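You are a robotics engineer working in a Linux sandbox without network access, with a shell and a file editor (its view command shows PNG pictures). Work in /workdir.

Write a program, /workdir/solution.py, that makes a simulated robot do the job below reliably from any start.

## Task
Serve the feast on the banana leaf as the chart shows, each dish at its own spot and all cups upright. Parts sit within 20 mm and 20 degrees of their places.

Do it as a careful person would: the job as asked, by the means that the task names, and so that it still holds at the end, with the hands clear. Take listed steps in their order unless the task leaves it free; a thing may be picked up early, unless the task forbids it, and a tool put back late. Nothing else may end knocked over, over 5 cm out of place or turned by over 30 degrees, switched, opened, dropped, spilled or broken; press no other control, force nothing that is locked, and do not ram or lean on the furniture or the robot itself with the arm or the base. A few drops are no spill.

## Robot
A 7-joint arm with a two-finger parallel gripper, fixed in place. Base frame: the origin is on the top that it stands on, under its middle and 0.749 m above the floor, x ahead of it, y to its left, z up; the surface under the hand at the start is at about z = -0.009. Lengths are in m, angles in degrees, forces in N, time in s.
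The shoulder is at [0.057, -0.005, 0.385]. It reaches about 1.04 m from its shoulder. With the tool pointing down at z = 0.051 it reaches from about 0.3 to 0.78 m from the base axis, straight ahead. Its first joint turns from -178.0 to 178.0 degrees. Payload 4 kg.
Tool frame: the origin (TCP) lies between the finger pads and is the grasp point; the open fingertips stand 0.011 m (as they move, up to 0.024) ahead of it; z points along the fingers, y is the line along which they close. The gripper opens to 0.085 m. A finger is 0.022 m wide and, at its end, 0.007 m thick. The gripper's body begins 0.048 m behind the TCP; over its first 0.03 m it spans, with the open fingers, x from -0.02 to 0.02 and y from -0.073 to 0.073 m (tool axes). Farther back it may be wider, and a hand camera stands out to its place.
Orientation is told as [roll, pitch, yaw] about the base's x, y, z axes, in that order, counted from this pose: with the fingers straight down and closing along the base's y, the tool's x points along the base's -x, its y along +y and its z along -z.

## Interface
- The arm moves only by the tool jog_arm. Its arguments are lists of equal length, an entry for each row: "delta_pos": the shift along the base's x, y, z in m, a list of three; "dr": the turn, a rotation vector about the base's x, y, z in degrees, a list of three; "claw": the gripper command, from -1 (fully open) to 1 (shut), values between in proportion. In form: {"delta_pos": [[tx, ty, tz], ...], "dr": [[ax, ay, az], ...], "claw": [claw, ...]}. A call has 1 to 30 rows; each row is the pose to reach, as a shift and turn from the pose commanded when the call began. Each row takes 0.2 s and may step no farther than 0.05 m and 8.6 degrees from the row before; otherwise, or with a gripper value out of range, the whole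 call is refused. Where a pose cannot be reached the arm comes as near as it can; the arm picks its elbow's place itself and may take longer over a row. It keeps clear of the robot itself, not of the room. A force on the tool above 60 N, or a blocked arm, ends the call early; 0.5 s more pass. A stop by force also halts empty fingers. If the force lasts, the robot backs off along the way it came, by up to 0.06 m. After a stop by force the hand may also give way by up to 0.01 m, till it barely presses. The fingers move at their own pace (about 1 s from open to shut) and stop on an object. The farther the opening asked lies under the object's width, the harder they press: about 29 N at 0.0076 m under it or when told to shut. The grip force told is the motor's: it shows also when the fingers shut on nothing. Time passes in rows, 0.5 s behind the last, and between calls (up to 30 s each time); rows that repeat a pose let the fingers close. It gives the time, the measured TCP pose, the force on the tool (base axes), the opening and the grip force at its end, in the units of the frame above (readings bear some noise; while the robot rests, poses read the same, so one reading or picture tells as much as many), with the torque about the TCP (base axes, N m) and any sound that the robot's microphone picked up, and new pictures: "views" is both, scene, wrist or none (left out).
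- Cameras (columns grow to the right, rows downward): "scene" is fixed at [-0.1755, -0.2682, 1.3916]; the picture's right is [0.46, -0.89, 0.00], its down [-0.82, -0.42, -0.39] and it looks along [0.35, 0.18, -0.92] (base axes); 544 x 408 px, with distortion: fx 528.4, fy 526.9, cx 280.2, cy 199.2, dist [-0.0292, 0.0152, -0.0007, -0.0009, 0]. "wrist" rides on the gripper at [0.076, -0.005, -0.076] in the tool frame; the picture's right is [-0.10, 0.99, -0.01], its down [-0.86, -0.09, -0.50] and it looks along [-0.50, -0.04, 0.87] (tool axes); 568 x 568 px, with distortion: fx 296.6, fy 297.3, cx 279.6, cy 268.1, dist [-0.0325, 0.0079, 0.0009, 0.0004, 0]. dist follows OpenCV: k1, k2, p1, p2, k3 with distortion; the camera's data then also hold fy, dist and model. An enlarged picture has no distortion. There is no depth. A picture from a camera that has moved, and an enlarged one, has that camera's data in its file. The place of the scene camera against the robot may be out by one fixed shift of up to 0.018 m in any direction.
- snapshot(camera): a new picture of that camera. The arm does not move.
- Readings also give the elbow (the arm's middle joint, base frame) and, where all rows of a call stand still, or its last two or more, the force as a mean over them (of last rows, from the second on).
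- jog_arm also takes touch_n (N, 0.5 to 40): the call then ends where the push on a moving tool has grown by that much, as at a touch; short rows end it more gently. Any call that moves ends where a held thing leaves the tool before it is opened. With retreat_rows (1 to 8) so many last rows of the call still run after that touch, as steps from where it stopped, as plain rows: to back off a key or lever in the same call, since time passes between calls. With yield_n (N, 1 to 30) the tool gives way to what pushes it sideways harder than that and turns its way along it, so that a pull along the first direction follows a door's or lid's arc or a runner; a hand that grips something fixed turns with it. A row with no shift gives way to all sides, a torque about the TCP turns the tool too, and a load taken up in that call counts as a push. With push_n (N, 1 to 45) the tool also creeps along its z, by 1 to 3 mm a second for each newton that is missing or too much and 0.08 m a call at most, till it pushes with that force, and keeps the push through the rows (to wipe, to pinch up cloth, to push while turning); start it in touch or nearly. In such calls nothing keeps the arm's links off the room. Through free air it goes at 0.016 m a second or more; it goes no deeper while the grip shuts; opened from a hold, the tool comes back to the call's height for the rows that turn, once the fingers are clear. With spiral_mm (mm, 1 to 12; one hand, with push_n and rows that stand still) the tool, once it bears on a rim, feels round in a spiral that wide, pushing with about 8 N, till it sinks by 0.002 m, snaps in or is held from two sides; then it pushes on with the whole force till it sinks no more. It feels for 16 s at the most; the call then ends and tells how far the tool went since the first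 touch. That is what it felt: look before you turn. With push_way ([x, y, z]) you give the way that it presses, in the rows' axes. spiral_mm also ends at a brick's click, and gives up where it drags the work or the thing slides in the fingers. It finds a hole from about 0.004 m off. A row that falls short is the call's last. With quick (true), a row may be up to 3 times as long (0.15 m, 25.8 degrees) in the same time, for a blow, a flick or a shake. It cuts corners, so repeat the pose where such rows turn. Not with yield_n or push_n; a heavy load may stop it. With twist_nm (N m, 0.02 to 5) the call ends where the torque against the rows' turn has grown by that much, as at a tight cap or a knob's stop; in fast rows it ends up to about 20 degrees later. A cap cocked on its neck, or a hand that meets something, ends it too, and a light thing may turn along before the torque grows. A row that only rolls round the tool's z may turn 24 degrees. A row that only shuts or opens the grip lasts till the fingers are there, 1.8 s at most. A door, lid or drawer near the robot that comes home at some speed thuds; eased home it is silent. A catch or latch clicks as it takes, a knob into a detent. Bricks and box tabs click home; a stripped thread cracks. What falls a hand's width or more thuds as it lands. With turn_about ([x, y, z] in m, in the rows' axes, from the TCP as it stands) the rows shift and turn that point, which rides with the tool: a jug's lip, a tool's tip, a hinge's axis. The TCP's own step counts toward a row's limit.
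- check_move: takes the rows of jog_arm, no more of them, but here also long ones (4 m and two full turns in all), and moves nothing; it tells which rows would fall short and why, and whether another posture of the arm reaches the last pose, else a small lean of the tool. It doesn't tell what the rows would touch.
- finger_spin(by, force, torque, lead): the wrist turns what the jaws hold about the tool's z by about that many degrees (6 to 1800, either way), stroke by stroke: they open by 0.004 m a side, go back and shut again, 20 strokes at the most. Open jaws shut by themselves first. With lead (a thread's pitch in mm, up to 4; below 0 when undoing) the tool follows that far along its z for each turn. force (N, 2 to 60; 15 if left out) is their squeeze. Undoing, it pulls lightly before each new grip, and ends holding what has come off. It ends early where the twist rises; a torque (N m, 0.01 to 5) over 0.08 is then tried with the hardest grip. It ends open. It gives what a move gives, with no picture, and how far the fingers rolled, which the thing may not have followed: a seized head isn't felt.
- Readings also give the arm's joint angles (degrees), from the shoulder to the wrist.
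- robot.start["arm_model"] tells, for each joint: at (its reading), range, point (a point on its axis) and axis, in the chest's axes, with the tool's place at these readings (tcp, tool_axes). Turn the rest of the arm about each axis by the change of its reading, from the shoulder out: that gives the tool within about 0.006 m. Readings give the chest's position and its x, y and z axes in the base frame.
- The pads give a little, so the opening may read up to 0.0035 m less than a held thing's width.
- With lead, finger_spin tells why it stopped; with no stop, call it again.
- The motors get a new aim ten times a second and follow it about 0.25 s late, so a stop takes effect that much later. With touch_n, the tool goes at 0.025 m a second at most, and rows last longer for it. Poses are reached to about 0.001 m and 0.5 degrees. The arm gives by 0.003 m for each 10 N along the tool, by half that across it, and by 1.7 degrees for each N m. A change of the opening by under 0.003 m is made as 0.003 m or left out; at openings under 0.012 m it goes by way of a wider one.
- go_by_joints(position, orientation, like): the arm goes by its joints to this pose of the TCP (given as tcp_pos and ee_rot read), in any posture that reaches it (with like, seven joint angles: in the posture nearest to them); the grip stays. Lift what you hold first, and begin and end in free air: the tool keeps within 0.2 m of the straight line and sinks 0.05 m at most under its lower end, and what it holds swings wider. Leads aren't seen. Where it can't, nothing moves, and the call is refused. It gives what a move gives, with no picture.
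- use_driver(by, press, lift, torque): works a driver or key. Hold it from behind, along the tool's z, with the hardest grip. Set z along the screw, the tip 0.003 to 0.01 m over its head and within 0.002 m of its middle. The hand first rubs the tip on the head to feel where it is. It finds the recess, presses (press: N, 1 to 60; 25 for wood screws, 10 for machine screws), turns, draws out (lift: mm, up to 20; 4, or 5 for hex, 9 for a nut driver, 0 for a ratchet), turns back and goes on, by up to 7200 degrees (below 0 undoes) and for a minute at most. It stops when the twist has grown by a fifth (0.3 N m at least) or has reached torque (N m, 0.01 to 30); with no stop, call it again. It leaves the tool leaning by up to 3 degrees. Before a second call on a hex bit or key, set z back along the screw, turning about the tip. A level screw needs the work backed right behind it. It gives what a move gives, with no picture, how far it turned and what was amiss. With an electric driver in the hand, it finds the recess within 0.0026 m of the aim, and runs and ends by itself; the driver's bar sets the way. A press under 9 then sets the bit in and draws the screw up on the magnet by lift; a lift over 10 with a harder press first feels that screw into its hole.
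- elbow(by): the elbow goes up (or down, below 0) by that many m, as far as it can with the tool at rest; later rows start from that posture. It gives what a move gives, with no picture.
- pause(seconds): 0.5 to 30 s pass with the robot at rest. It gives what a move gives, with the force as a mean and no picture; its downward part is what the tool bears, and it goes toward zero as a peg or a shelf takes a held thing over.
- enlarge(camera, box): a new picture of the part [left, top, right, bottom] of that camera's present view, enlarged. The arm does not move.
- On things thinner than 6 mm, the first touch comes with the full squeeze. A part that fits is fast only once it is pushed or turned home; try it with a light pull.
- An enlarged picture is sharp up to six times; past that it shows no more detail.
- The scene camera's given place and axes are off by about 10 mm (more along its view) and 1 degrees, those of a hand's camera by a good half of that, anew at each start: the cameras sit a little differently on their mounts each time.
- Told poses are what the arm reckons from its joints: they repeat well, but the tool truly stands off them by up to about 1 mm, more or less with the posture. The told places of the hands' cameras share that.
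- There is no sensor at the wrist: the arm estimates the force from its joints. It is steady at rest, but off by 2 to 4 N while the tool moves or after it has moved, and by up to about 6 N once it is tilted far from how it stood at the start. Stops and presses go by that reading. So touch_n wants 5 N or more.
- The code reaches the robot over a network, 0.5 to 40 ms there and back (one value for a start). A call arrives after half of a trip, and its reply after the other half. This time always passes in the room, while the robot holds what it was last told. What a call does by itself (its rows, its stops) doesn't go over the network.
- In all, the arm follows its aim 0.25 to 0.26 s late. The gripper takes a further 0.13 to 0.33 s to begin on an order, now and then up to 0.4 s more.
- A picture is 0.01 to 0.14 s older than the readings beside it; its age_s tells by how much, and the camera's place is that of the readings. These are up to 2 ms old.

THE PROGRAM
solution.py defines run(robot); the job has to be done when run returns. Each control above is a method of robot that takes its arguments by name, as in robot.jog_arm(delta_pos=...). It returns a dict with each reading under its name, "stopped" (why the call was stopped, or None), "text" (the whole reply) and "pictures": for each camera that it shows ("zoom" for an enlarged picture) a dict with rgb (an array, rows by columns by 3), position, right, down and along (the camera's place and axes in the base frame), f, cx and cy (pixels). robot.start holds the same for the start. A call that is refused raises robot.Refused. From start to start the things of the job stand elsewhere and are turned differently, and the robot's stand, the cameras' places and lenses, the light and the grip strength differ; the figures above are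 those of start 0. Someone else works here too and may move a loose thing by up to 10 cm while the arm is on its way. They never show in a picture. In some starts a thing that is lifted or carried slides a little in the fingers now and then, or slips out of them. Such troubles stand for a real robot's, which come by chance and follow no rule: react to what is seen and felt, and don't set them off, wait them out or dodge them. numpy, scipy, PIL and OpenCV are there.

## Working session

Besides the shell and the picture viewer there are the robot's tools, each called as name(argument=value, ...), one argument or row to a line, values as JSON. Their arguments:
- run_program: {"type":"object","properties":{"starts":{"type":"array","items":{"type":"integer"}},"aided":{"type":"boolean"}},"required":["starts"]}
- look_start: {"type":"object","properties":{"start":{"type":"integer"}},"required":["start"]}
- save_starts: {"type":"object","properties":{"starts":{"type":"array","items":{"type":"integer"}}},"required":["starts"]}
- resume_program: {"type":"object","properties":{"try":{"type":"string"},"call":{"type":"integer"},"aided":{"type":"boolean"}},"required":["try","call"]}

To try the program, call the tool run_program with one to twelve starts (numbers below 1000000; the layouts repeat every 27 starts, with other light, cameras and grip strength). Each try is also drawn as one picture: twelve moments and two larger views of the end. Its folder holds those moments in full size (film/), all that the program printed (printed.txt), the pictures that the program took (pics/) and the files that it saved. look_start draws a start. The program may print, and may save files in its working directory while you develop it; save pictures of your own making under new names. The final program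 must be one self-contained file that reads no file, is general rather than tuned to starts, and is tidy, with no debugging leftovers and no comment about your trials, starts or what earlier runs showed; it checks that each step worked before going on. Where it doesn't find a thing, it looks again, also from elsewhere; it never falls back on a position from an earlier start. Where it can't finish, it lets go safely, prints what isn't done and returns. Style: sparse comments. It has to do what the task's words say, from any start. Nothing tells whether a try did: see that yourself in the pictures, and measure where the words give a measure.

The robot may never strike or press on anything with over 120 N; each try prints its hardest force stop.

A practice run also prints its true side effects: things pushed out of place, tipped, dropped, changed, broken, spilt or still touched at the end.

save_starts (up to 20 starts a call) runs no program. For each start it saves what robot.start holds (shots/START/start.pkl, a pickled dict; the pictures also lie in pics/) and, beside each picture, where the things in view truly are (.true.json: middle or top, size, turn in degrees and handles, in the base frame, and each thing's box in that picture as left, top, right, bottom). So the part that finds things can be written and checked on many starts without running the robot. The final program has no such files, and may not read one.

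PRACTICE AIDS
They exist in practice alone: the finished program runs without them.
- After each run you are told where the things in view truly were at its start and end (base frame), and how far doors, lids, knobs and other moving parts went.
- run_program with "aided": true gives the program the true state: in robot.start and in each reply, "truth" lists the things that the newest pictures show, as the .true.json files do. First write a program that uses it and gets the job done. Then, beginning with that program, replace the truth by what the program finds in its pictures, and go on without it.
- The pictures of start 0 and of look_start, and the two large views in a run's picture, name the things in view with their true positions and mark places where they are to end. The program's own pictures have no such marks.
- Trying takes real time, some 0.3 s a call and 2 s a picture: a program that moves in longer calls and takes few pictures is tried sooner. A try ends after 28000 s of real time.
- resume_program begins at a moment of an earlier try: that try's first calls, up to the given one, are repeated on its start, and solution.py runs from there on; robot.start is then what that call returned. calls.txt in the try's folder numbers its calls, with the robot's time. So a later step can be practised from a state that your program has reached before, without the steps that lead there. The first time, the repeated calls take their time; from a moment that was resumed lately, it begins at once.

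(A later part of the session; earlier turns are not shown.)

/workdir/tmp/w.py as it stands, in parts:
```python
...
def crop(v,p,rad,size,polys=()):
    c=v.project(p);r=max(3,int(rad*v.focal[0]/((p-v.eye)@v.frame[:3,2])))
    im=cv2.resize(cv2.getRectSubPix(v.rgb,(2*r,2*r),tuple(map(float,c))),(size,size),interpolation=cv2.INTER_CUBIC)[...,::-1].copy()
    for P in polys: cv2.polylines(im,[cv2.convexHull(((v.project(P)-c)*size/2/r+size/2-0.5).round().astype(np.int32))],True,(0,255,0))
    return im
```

View /workdir/runs/039_start540/film.png

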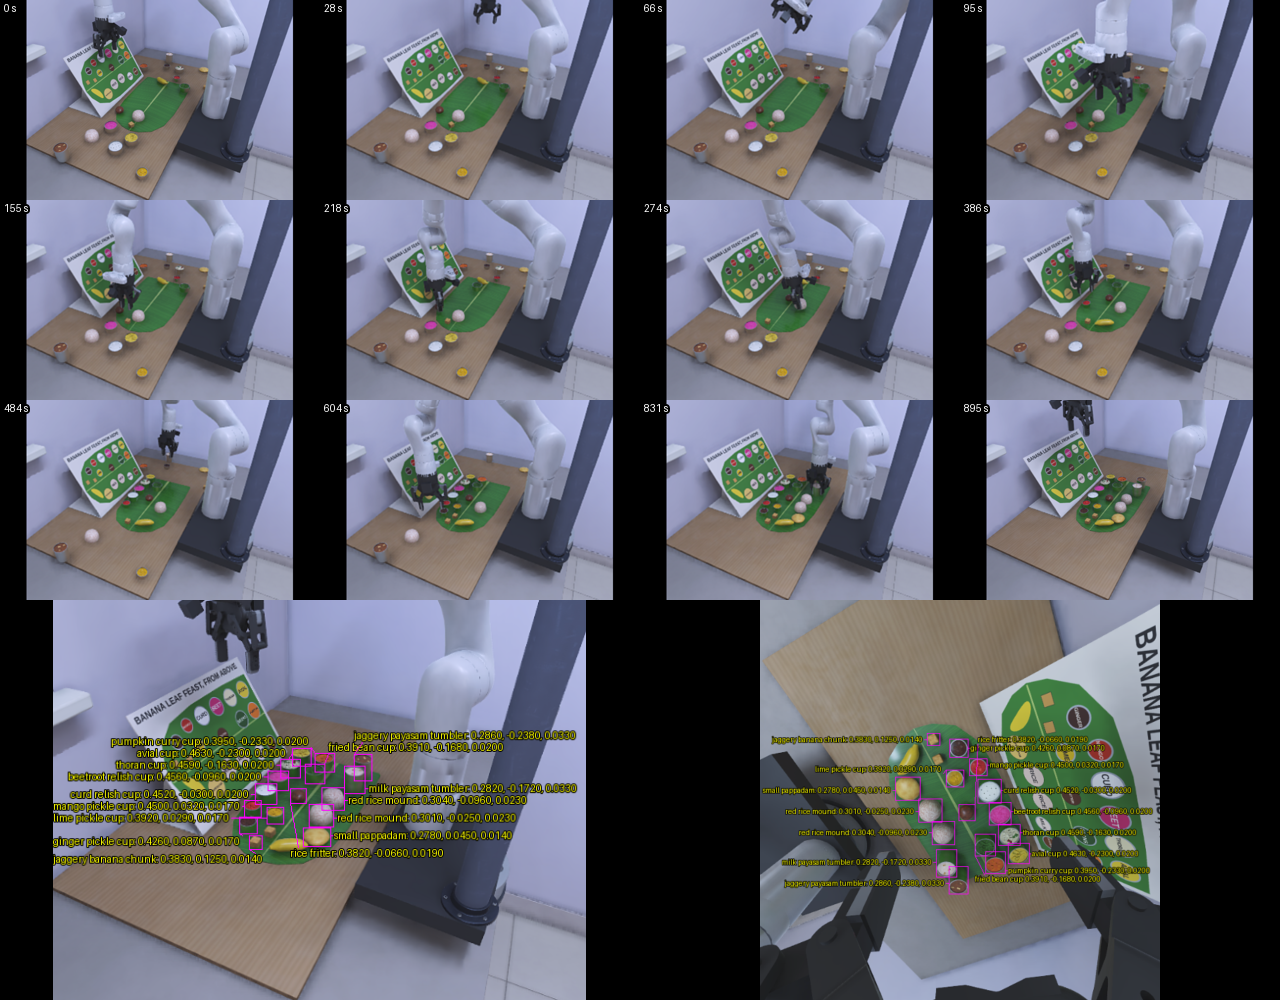

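```bash
cd /workdir && python3 -c "
from PIL import Image
im=Image.open('runs/039_start540/film.png');im.crop((860,660,1160,930)).resize((1200,1080),Image.LANCZOS).save('tmp/t.png')"
```

```text
(no output)
```

View /workdir/tmp/t.png

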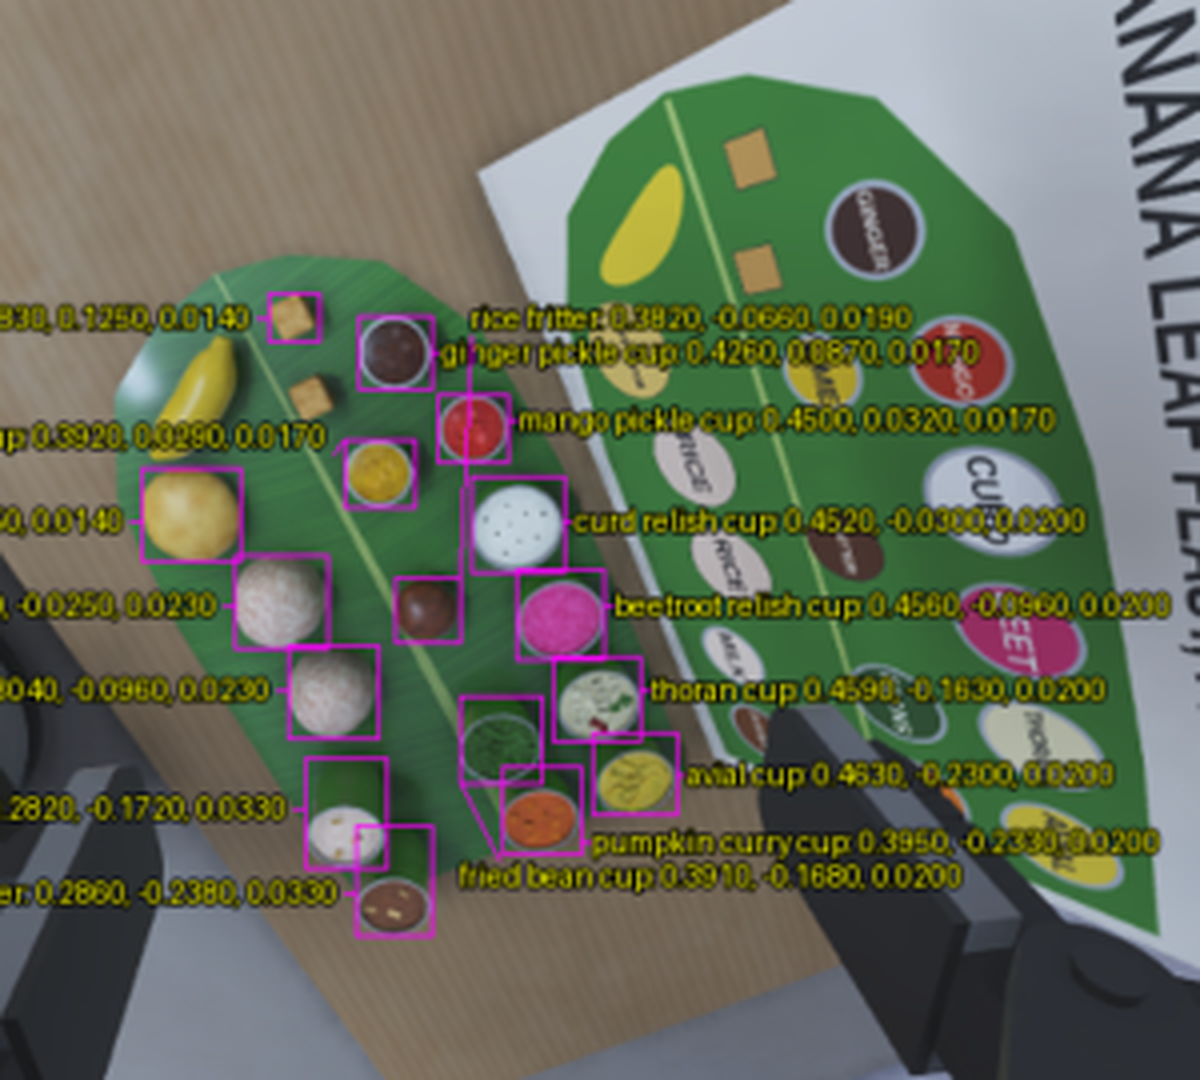

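```bash
cd /workdir && cat > tmp/ends.py <<'E'
import sys,glob
from PIL import Image,ImageDraw
runs=sys.argv[2:]
W=Image.new('RGB',(3*568,568*((len(runs)+2)//3)))
for i,r in enumerate(runs):
    f=sorted(glob.glob('/workdir/runs/%s/pics/*_wrist.png'%r))[-1]
    im=Image.open(f).convert('RGB');ImageDraw.Draw(im).text((5,5),r+' '+f.split('/')[-1],fill=(255,0,0))
    W.paste(im,(568*(i%3),568*(i//3)))
W.save(sys.argv[1])
E
python3 tmp/ends.py tmp/e1.png 039_start54{0,1,4,5,6} 039_start550; python3 tmp/ends.py tmp/e2.png 039_start55{1,2,5,6,7,8}; cat runs/039_start540/pics/473_wrist.json; ls runs/039_start540/pics | wc -l; tail -8 runs/039_start540/calls.txt
```

```text
{"position": [0.3822, 0.1242, 0.2234], "right": [0.9256, -0.3786, 0.0012], "down": [-0.3604, -0.8801, 0.3089], "along": [-0.116, -0.2863, -0.9511], "f": 281.5, "cx": 295.7, "cy": 274.1, "fy": 280.8, "dist": [-0.0408, 0.0143, 0.0004, 0.0, 0], "model": "radial", "age_s": 0.034}138
418 865.2 s jog_arm
419 869.3 s jog_arm
420 870.0 s jog_arm
421 884.8 s jog_arm
422 885.6 s jog_arm
423 891.8 s jog_arm
424 892.5 s jog_arm
425 894.8 s jog_arm
```

View /workdir/tmp/e1.png

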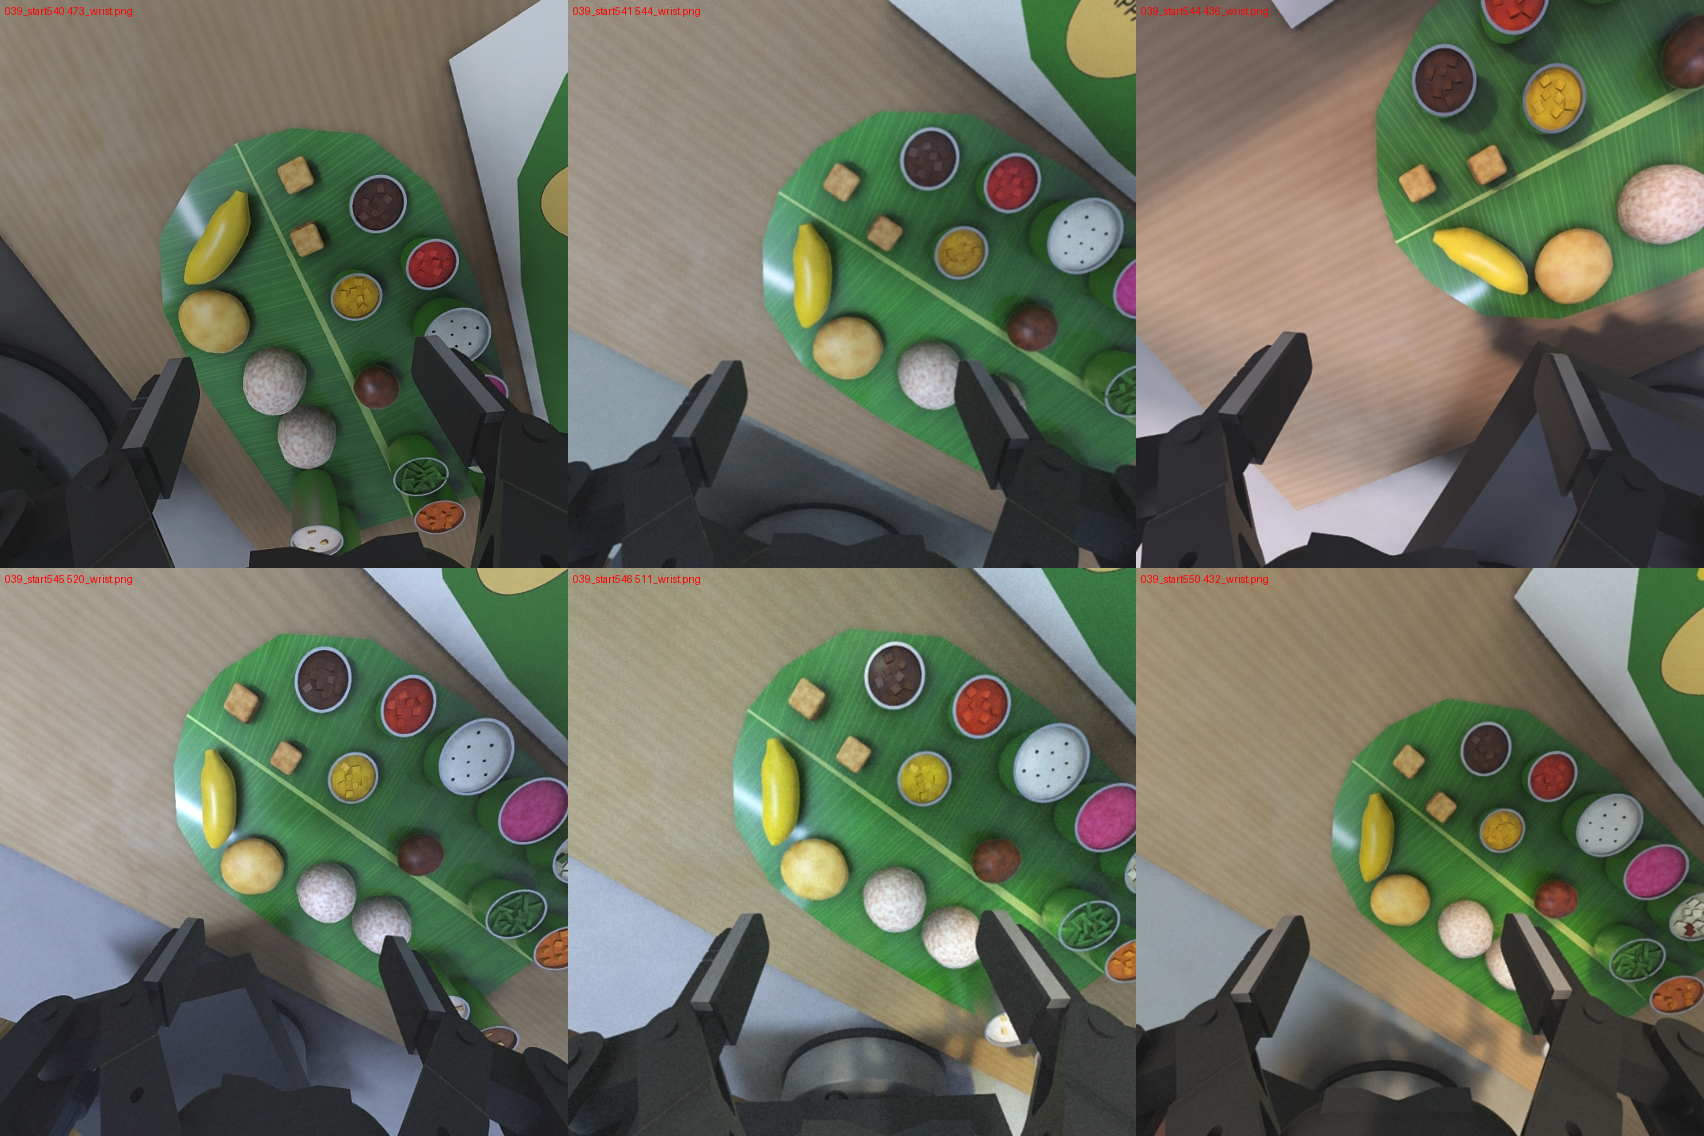

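View /workdir/tmp/e2.png

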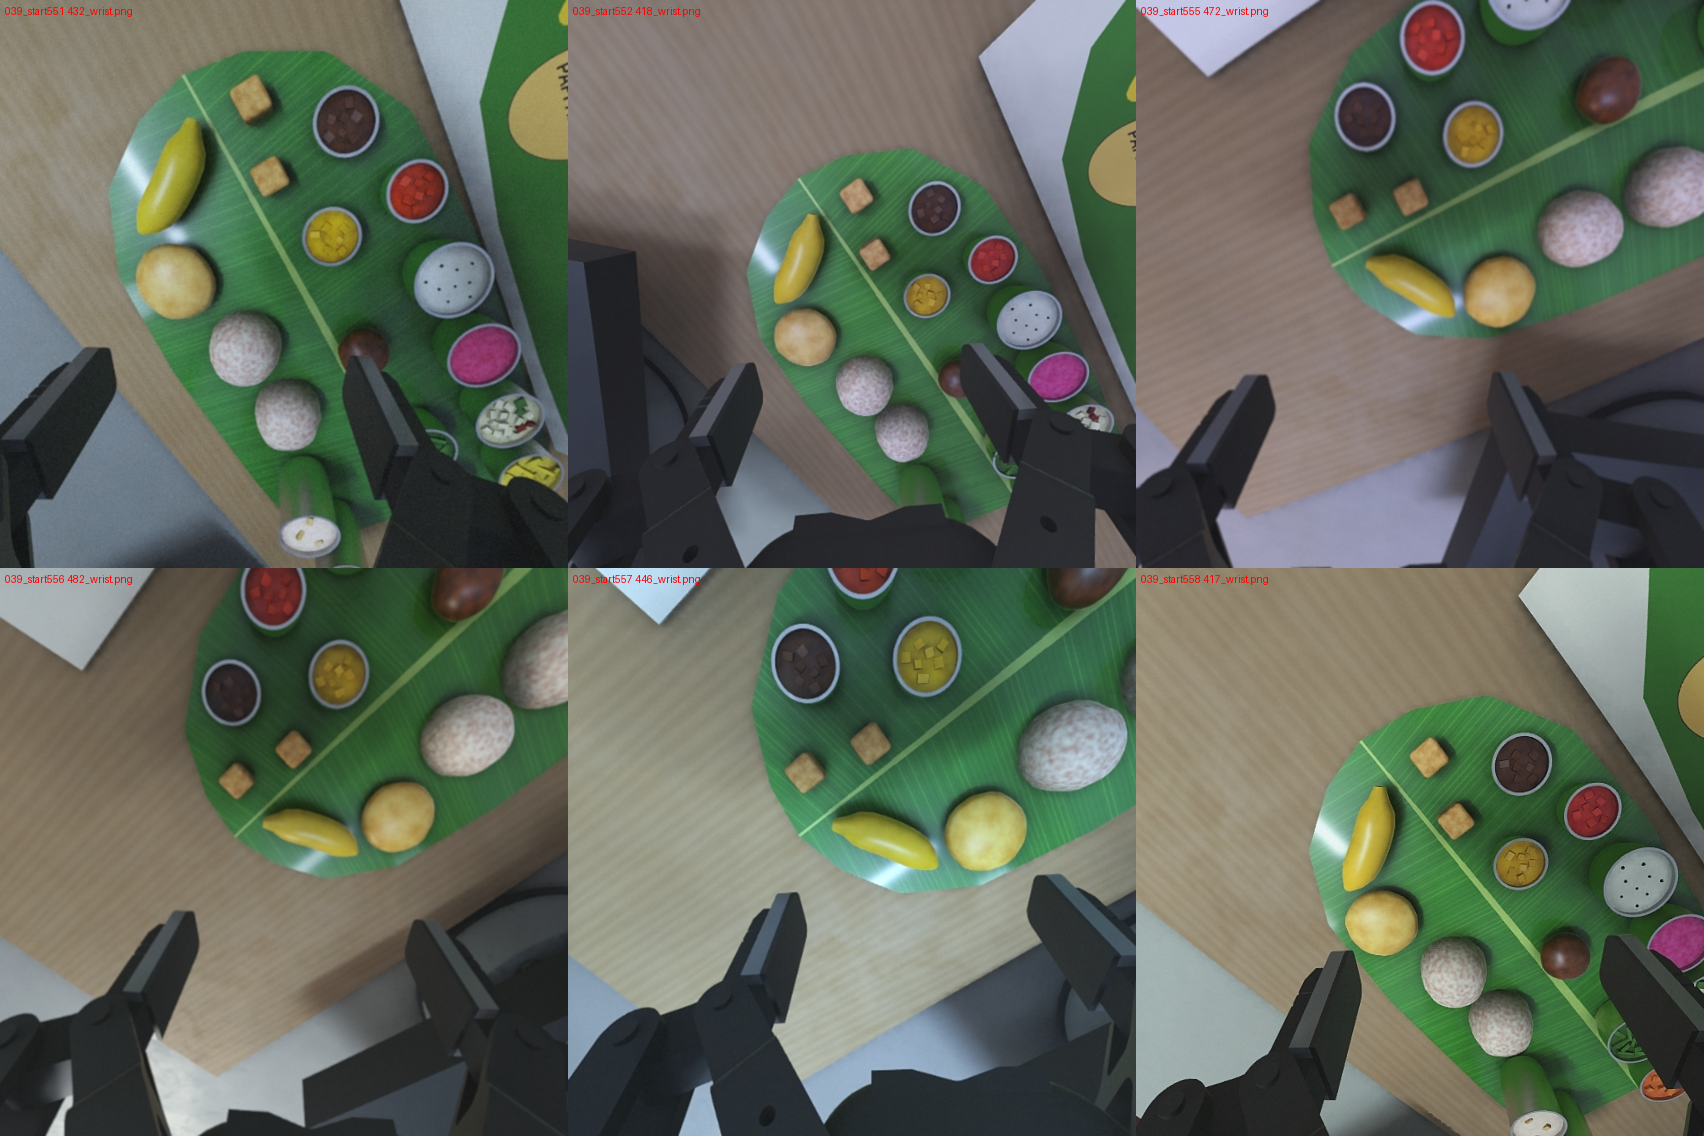

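```bash
cd /workdir && cat > tmp/ends2.py <<'E'
import sys,glob
from PIL import Image,ImageDraw
runs=sys.argv[3:];k=int(sys.argv[2])
W=Image.new('RGB',(4*440,440*((len(runs)+3)//4)))
for i,r in enumerate(runs):
    f=sorted(glob.glob('/workdir/runs/%s/pics/*_wrist.png'%r))[k]
    im=Image.open(f).convert('RGB').resize((440,440),Image.LANCZOS);ImageDraw.Draw(im).text((5,5),r+' '+f.split('/')[-1],fill=(255,0,0))
    W.paste(im,(440*(i%4),440*(i//4)))
W.save(sys.argv[1])
E
python3 tmp/ends2.py tmp/e1.png -3 $(cd runs; ls -d 039_*); grep -n "def inspect" -A45 src/70_task.py
```

```text
112:    def inspect(self):
113-        """Find all the dishes anew in pictures of the leaf."""
114-        places = apply(self.room.leaf, np.array([(0.12, 0.04, 0), (0.1, -0.07, 0), (0, 0, 0),
115-                                                 (-0.1, -0.07, 0), (-0.12, 0.04, 0)]))
116-        views = [view for place in places if (view := self.pilot.look_at(place, 0.3))]
117-        for dish in self.dishes:
118-            dish.lost, dish.searches = True, 0
119-        for dish in self.find_upright(views, 0.5):
120-            if dish.shape.form == 'cube' and dish.is_served() and dish.tries < 5:
121-                if view := self.pilot.look_at(pos(dish.frame), 0.21):
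122-                    self.finder.tell_face(dish, view)
123-
124-
125-# ---------------------------------------------------------------- handling a dish
126-
127-class Waiter:
128-    """Takes one dish from where it stands to another place."""
129-
130-    def __init__(self, scout):
131-        self.scout, self.pilot, self.arm, self.room = scout, scout.pilot, scout.arm, scout.room
132-        self.load = None  # the dish between the fingers, with its pose against the tool
133-
134-    def bodies(self, but):
135-        return [(dish.shape, dish.frame) for dish in self.scout.dishes if dish is not but and dish.frame is not None]
136-
137-    def station(self, shape, frame, play=PICK_PLAY):
138-        return Station(self.pilot, shape, frame, play)
139-
140-    def bring(self, dish, targets):
141-        """Try to take the dish to the first target to which there is a way; give that target, or None."""
142-        bodies = self.bodies(dish)
143-        source = self.station(dish.shape, dish.frame)
144-        if source.costs(bodies).min() > 2.5:
145-            source = self.station(dish.shape, dish.frame, TIGHT_PLAY)
146-        routes = (set_out(self.pilot, source, target, bodies) for target in targets)
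147-        route = next(filter(None, routes), None) if np.isfinite(source.costs(bodies)).any() else None
148-        if route is None:
149-            note('no route', dish.name)  # DEV
150-            return None
151-        dish.tries += 1
152-        missing = len(self.scout.lost)
153-        self.scout.glance(dish)
154-        if not dish.lost and (len(self.scout.lost) == missing or dish.tries % 3 == 0):
155-            self.transfer(dish, route)
156-        return route.target
157-
```

View /workdir/tmp/e1.png

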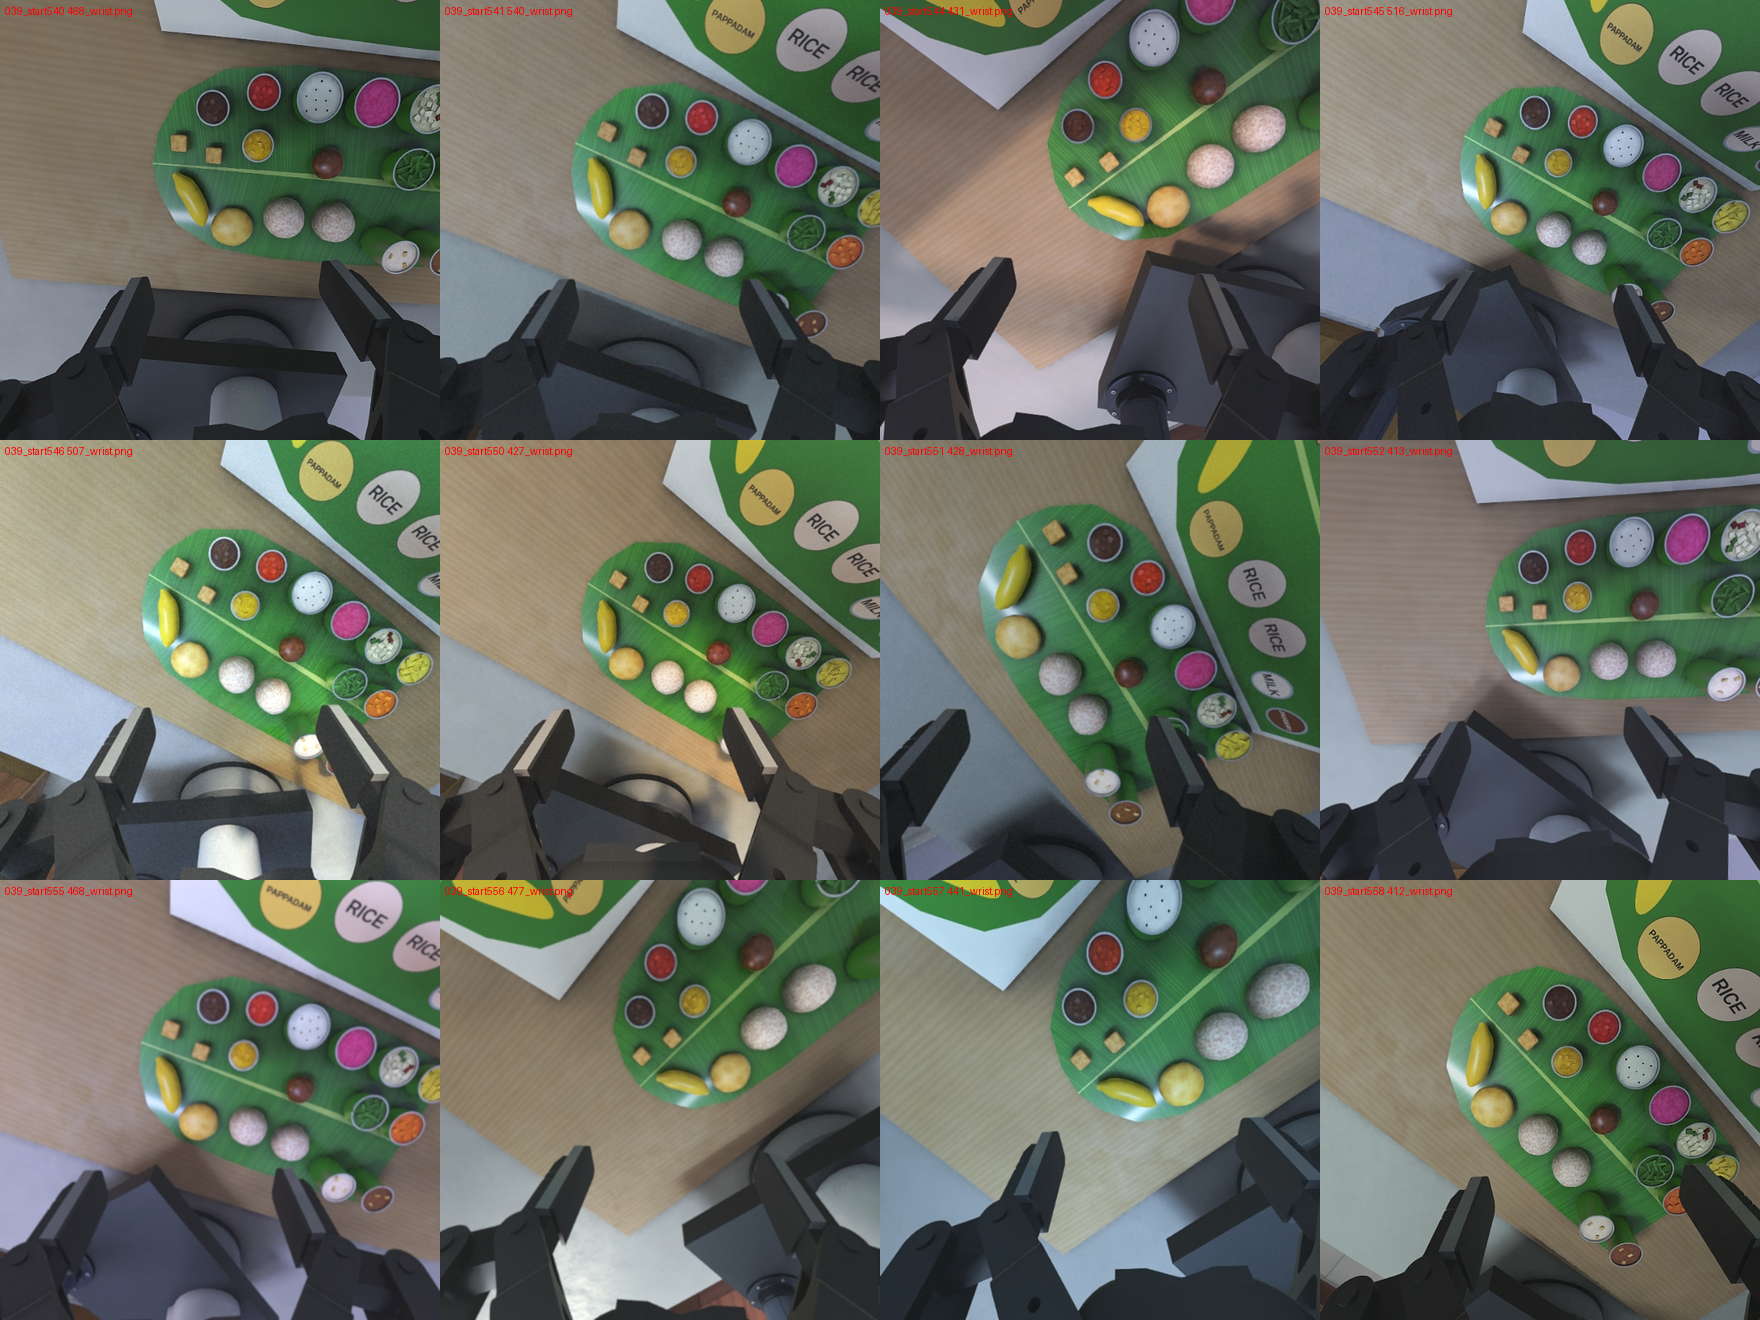

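```bash
cd /workdir && cat src/70_task.py
```

```text
# ---------------------------------------------------------------- looking about

class Scout:
    """Takes the pictures from which the setting and the dishes are known."""

    def __init__(self, pilot):
        self.pilot, self.arm, self.room = pilot, pilot.arm, pilot.room
        self.dishes, self.finder = [], None

    @property
    def lost(self):
        return [dish for dish in self.dishes if dish.lost]

    def explore(self):
        """Read the chart, measure the leaf and find the dishes."""
        views, middle = self.find_setting()
        for nearness in (1.0, 1.15, 0.85):
            views += self.survey(middle, nearness, with_chart=True)
            try:
                self.room.chart = Chart(views, self.arm.calibration.adjust(views))
                white, outline, icons = self.room.chart.read(views)
                self.room.measure(views, outline)
                self.dishes = lay_out(icons, self.room)
            except Trouble as trouble:
                print(f'Looking again: {trouble}.')
                continue
            self.finder = Finder(self.room, white, self.dishes)
            self.find_in(views)
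            keep(self)  # DEV
            return
        raise Trouble('the chart and the leaf could not be made out')

    def find_setting(self):
        """Look round from high up till the chart and the leaf are found."""
        arm = self.arm
        angle = to_polar(arm.tool)[0]
        lifted = shifted(arm.tool, 0.03 * Z - 0.02 * heading(angle))
        arm.follow([lifted, pose(PIVOT + 0.38 * heading(angle) + 0.42 * Z, rot(arm.tool))])
        views = []
        for sweep, lean in (((50, 30, 10, -10, -30, -50), 0.42), ((-60, -40, -20, 0, 20, 40, 60), 0.6)):
            for step in np.radians(sweep) * (1 if angle > 0 else -1):
                if self.pilot.travel(from_polar([[step, 0.33, 0.46, 0, -lean, 0]]), opening=FULL_OPEN) is not None:
                    views.append(arm.look())
            try:
                chart = Chart(views, arm.calibration.adjust(views))
                middle = chart.leaf_guess(views)[0]
            except Trouble:
                continue
            self.room.chart = chart
            return views, middle
        raise Trouble('the chart and the leaf were not found')

    def survey(self, middle, nearness=1.0, with_chart=False):
        """Pictures of the leaf and of all that stands round it."""
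        chart = self.room.chart
        side = np.sign((pos(self.arm.tool) - middle) @ chart.right) * chart.right
        distance = 0.0013 * self.pilot.focal / nearness
        stops = [(middle + u * side + v * chart.back, distance)
                 for u, v in ((0.4, 0.13), (0.42, -0.13), (0.21, -0.16), (0.2, 0.05), (0, -0.08),
                              (-0.2, 0.05), (-0.21, -0.16), (-0.42, -0.13), (-0.4, 0.13))]
        if with_chart:
            stops[4:4] = [(chart.middle, 1.15 * distance, unit(chart.back - 1.2 * Z - k * side))
                          for k in (0.55, 0, -0.55)]
        return [view for stop in stops if (view := self.pilot.look_at(*stop))]

    def look_round(self, place, distance, count):
        """Pictures of a place from so many sides."""
        sides = heading(bearing(place - PIVOT) + np.pi / 2 + np.arange(count) * 2 * np.pi / count)
        return [view for side in sides if (view := self.pilot.look_at(place, distance, unit(0.25 * side - Z)))]

    def find_upright(self, views, least):
        return self.finder.identify(self.lost, self.finder.search(self.lost, views), least)

    def find_stray(self, dish, views):
        """Take a closer look at what may be the dish, tipped over or resting on another."""
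        for stray in self.finder.strays(dish, views) if dish.lost else ():
            note('stray', dish.name, pos(stray.frame), stray.frame[:3, 2].round(2), round(dish.claim(stray), 2))  # DEV
            if dish.lost and dish.claim(stray) > 0.35:
                ways = unit(np.array([(0.9, 0, -1), (0.3, 0.4, -1), (-0.3, -0.4, -1), (-0.9, 0, -1)]))
                close = [view for way in ways @ about(Z, bearing(stray.frame[:3, 2])).T
                         if (view := self.pilot.look_at(pos(stray.frame), 0.25, way))]
                close += views * (len(close) < 3)
                rivals = [other for other in self.lost if other is dish
                          or other.frame is not None and norm(pos(other.frame) - pos(stray.frame)) < 0.12]
                self.finder.identify(self.lost, sum((self.finder.strays(other, close) for other in rivals), []), 0.52)

    def find_in(self, views):
        self.find_upright(views, 0.6)
        for dish in self.lost:
            self.find_stray(dish, views)

    def glance(self, focus=None):
        self.finder.update(self.arm.look(), focus)

    def recover(self):
        """Look for the lost dishes: where they were, round about there, and then everywhere."""
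        sought = [dish for dish in self.lost if dish.searches < 1]
        for dish in sought:
            views = []
            for distance, count in ((0.27, 2), (0.4, 3)):
                if dish.lost and dish.frame is not None:
                    note('recover', dish.name, distance)  # DEV
                    views += self.look_round(pos(dish.frame), distance, count)
                    self.find_upright(views, 0.68)
            self.find_stray(dish, views)
        if any(dish.lost for dish in sought):
            note('resurvey', [dish.name for dish in self.lost])  # DEV
            self.find_in(self.survey(pos(self.room.leaf) - 0.04 * self.room.chart.back))
        for dish in sought:
            dish.searches += dish.lost

    def inspect(self):
        """Find all the dishes anew in pictures of the leaf."""
        places = apply(self.room.leaf, np.array([(0.12, 0.04, 0), (0.1, -0.07, 0), (0, 0, 0),
                                                 (-0.1, -0.07, 0), (-0.12, 0.04, 0)]))
        views = [view for place in places if (view := self.pilot.look_at(place, 0.3))]
        for dish in self.dishes:
            dish.lost, dish.searches = True, 0
        for dish in self.find_upright(views, 0.5):
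            if dish.shape.form == 'cube' and dish.is_served() and dish.tries < 5:
                if view := self.pilot.look_at(pos(dish.frame), 0.21):
                    self.finder.tell_face(dish, view)


# ---------------------------------------------------------------- handling a dish

class Waiter:
    """Takes one dish from where it stands to another place."""

    def __init__(self, scout):
        self.scout, self.pilot, self.arm, self.room = scout, scout.pilot, scout.arm, scout.room
        self.load = None  # the dish between the fingers, with its pose against the tool

    def bodies(self, but):
        return [(dish.shape, dish.frame) for dish in self.scout.dishes if dish is not but and dish.frame is not None]

    def station(self, shape, frame, play=PICK_PLAY):
        return Station(self.pilot, shape, frame, play)

    def bring(self, dish, targets):
        """Try to take the dish to the first target to which there is a way; give that target, or None."""
        bodies = self.bodies(dish)
        source = self.station(dish.shape, dish.frame)
        if source.costs(bodies).min() > 2.5:
            source = self.station(dish.shape, dish.frame, TIGHT_PLAY)
        routes = (set_out(self.pilot, source, target, bodies) for target in targets)
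        route = next(filter(None, routes), None) if np.isfinite(source.costs(bodies)).any() else None
        if route is None:
            note('no route', dish.name)  # DEV
            return None
        dish.tries += 1
        missing = len(self.scout.lost)
        self.scout.glance(dish)
        if not dish.lost and (len(self.scout.lost) == missing or dish.tries % 3 == 0):
            self.transfer(dish, route)
        return route.target

    def transfer(self, dish, route):
        arm, source, target = self.arm, route.source, route.target
        mend = dish.frame @ np.linalg.inv(source.frame)
        start, hover = mend @ source.tool[route.take], mend @ source.hover(route.take)
        if not (arm.move(hover) and self.feel_to(start, 0.003) and self.clasp(dish)):
            note('PICK FAILED', dish.name, arm.reading['stopped'], arm.opening, gap_between(arm.tool, start))  # DEV
            self.release(source.opening, hover)
            dish.lost = True
            return
        lifted = self.carry_along(line(start, route.way[0], 0.012))
        if lifted and self.carry_along(route.way) and self.set_down(dish, route):
            dish.frame, hover = target.frame, target.hover(route.give)
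        elif not (self.holds() and self.carry_along(route.way[::-1]) and self.feel_to(start, 0.04)):
            note('SLIPPED', dish.name, lifted, arm.reading['stopped'], pos(arm.tool))  # DEV
            dish.frame, dish.lost = at_height(pose(pos(arm.tool)), self.room.level + dish.shape.half[2]), True
            hover = at_height(arm.tool, max(pos(hover)[2], pos(arm.tool)[2] + 0.03)) if lifted else hover
        else: note('BACK', dish.name)  # DEV
        self.release(target.opening, hover)
        self.scout.glance(dish)

    def feel_to(self, goal, slack):
        """Go straight to the goal, gently at the end; a touch short of it is tried once more."""
        arm = self.arm
        for _ in range(2):
            left = pos(arm.tool) - pos(goal)
            near = shifted(goal, unit(left) * min(norm(left), 0.01))
            arm.follow(joined(line(arm.tool, near, 0.005), line(near, goal, 0.002)), touch_n=7)
            note('feel', arm.reading['stopped'] is not None, (pos(arm.tool) - pos(goal)).round(4), arm.reading['ft_force'], arm.reading['gripper_force'])  # DEV
            if norm(pos(arm.tool) - pos(goal)) < 0.0025:
                break
        return norm(pos(arm.tool) - pos(goal)) < slack

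    def clasp(self, dish):
        """Close the fingers on the dish: on soft food by small steps, and no farther than it takes."""
        arm, shape = self.arm, dish.shape
        opening = shape.width + (0.002 if shape.is_soft else -0.004)
        enough = shape.grip * (1 + 0.2 * shape.is_soft * max(dish.tries - 2, 0))
        for _ in range(10 if shape.is_soft else 4):
            arm.grip(opening)
            if arm.squeeze() > enough:
                note('held', dish.name, round(shape.width, 4), round(1000 * (arm.asked - shape.width), 1), round(1000 * (arm.opening - shape.width), 1), arm.reading['gripper_force'])  # DEV
                self.load = replace(dish, frame=np.linalg.inv(arm.tool) @ dish.frame)
                return arm.opening < shape.width + 0.005
            opening = min(arm.opening - 0.0009, opening - 0.0004)
        return False

    def holds(self):
        """Tell whether the dish is still in the fingers; soft food may be held too lightly to be felt."""
        held = replace(self.load, frame=self.arm.tool @ self.load.frame)
        if PEEK and held.shape.is_soft: note('peek', held.name, round(self.arm.squeeze(), 2), self.scout.finder.confirm(replace(held), self.arm.look()), held.frame.ravel().round(5).tolist())  # DEV
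        return self.arm.squeeze() > 0.25 or held.shape.is_soft and self.scout.finder.confirm(held, self.arm.look())

    def carry_along(self, way):
        """Go the rest of the way for as long as the dish stays in the fingers."""
        arm = self.arm
        for _ in range(3):
            arrived = arm.follow(way[norm(pos(way) - pos(arm.tool)).argmin():])
            slid = 'held thing' in (arm.reading['stopped'] or '')
            if not arrived: note('CARRY STOP', arm.reading['stopped'], arm.opening, arm.reading['gripper_force'])  # DEV
            if not self.holds():
                return False
            if not slid:
                break
        return arrived

    def set_down(self, dish, route):
        """Lower the held dish till it stands; after an early touch, a picture must show it in its place."""
        press = dish.shape.is_cup * (0.0005 + 0.002 * is_lying(route.source.frame))
        landed = self.feel_to(shifted(route.end, -press * Z), 0.014)
        return landed or self.scout.finder.confirm(replace(dish, frame=route.target.frame), self.arm.look())

    def release(self, opening, hover):
        self.arm.grip(opening)
        self.load = None
        self.arm.move(hover, 0.015)

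    def let_go(self):
        """Put down whatever is held right where it is."""
        here = self.arm.tool
        if self.load and self.holds():
            self.feel_to(at_height(here, self.room.level), 0)
            self.release(self.arm.opening + PICK_PLAY, here)


# ---------------------------------------------------------------- the job

class Feast:
    """Decides which dish is moved next, and where to."""

    def __init__(self, scout, waiter):
        self.scout, self.waiter, self.room, self.dishes = scout, waiter, scout.room, scout.dishes
        self.spots = Spots(scout.pilot, self.dishes)

    def match_twins(self):
        """Give dishes that are alike the spots that are nearer to them."""
        for a, b in combinations(self.dishes, 2):
            if a.name == b.name and not (a.lost or b.lost):
                gaps = np.sqrt(norm(pos(np.array([[a.frame], [b.frame]])) - pos(np.array([a.goal, b.goal]))))
                if gaps.trace() > gaps[::-1].trace() + 0.02:
                    a.frame, b.frame, a.parking, b.parking = b.frame, a.frame, b.parking, a.parking

    def is_free(self, dish):
        there = replace(dish, frame=dish.goal)
        return all(spacing(other, there) > 0.003 for other in self.dishes if other is not dish and not other.lost)

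    def can_take(self, dish):
        """Tell whether the dish is known, not given up, and has no other resting on it."""
        return not dish.lost and dish.tries < 12 and not any(
            other.bottom > dish.bottom + 0.01 and spacing(dish, other) < -0.008 for other in self.scout.finder.known)

    def free_places(self, dish):
        """Places on the bare board that have room round them and are easy to reach."""
        room = self.room
        places = Sheet(room.leaf, (-0.6, -0.3), (0.6, 0.15), 0.015).points.reshape(-1, 3)
        bodies = self.waiter.bodies(dish) + [(other.shape, other.goal) for other in self.dishes]
        gaps = np.min([shape.distance(frame, places) for shape, frame in bodies]
                      + [self.scout.pilot.fixed_gap(places + 0.08 * Z) - 0.06, 0.03 - room.off_board(places)], 0)
        worth = (np.minimum(gaps, 0.1) - 0.05 * norm(places - pos(dish.frame))
                 - 0.5 * np.maximum(0, abs(norm(places - PIVOT) - 0.43) - 0.1))
        worth[(gaps < dish.shape.radius + 0.02) | (room.off_board(places) > -0.045)] = -np.inf
        chosen = []
        while len(chosen) < 3 and np.isfinite(worth).any():
            chosen.append(places[worth.argmax()])
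            worth[norm(places - chosen[-1]) < 0.12] = -np.inf
        return chosen

    def parking(self, dish):
        """Stations to set a dish aside at: upright, or else lying so that it is easy to stand up."""
        def station(place, axes):
            return self.waiter.station(shape, self.scout.finder.resting(shape, place, axes)[0])

        shape, places, bodies = dish.shape, self.free_places(dish), self.waiter.bodies(dish)
        yield from (station(place, rot(dish.goal)) for place in places)
        if is_lying(dish.frame) and not dish.parked:
            lying = (station(place, about(Z, bearing(place - PIVOT) + way) @ about(Y, np.pi / 2))
                     for way in np.radians(range(45, 360, 45)) for place in places)
            yield from sorted(lying, key=lambda each: each.costs(bodies)[abs(each.tilt) < shape.flattest].min())

    def put_in_place(self, dish):
        if self.is_free(dish): note('--- serve', dish.name, dish.tries, pos(dish.frame))  # DEV
        return self.is_free(dish) and self.waiter.bring(dish, [self.spots.stations[dish]]) is not None

    def set_aside(self, dish):
        note('--- park?', dish.name, dish.parked)  # DEV
        if station := self.waiter.bring(dish, self.parking(dish)):
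            note('parked at', pos(station.frame), station.frame[:3, 2])  # DEV
            dish.parking = pos(station.frame)
        return station is not None

    def hindrances(self, dish):
        """The dishes that leave the hand the least room at this one or, once it is parked, at its spot."""
        station = self.spots.stations[dish] if dish.parked else self.waiter.station(dish.shape, dish.frame)
        near = sorted((other for other in self.scout.finder.known if other is not dish),
                      key=lambda other: spacing(station, other))
        if not near or not len(station.usable):
            return []
        gaps = np.array([station.gaps([(other.shape, other.frame)], station.usable) for other in near])
        grip = np.argmin(station.cost[station.usable] + np.minimum(narrowness(gaps), 4).sum(0))
        return [near[k] for k in np.argsort(np.minimum(gaps[:, grip], 0.01), kind='stable')[:4]]

    def make_room(self, dish):
        """Set neighbours aside till the dish can be moved."""
        dish.tries += 3
        for other in self.hindrances(dish):
            note('--- make room', dish.name, other.name)  # DEV
            if self.can_take(other) and self.set_aside(other):
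                self.scout.recover()
                if dish.lost or (self.put_in_place if dish.parked else self.set_aside)(dish):
                    return

    def step(self):
        """Serve a dish, or else set one aside; tell whether there was anything to try."""
        self.match_twins()
        served = [dish for dish in self.dishes if dish.is_served()]
        waiting = [dish for dish in self.dishes if dish not in served and self.can_take(dish)]
        waiting.sort(key=lambda dish: (dish.tries // 3, self.room.ground(pos(dish.frame)) < self.room.level,
                                       -self.room.on_leaf(pos(dish.goal))[1]))
        bearable = max(self.spots.hardship(served) + 0.2, 1.0)
        if any(self.put_in_place(dish) for dish in waiting if self.spots.hardship(served + [dish]) <= bearable):
            return True
        if waiting and not any(self.set_aside(dish) for dish in waiting if is_lying(dish.frame) or not dish.parked):
            self.make_room(min(waiting, key=lambda dish: (dish.parked, dish.tries)))
        return bool(waiting)

    def work(self):
        """Go on for as long as there is anything to try; tell whether there was."""
        for count in range(100):
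            self.scout.recover()
            if not self.step():
                break
        return count > 0

    def serve(self):
        self.work()
        for _ in range(5):
            self.scout.inspect()
            if not self.work():
                break


def run(robot):
    scout = Scout(Pilot(Arm(robot), Room()))
    waiter = Waiter(scout)
    try:
        scout.explore()
        Feast(scout, waiter).serve()
    except (Trouble, robot.Refused) as trouble:
        print(f'Stopped: {trouble}.')
        waiter.let_go()
    scout.pilot.rise()
    left = [dish.name for dish in scout.dishes if not dish.is_served(0.015, np.radians(17))]
    if scout.dishes: keep(scout, 'end')  # DEV
    if left or not scout.dishes:
        print(f'Not served: {", ".join(left) or "the whole feast"}.')
    else:
        print('The feast is served.')
```

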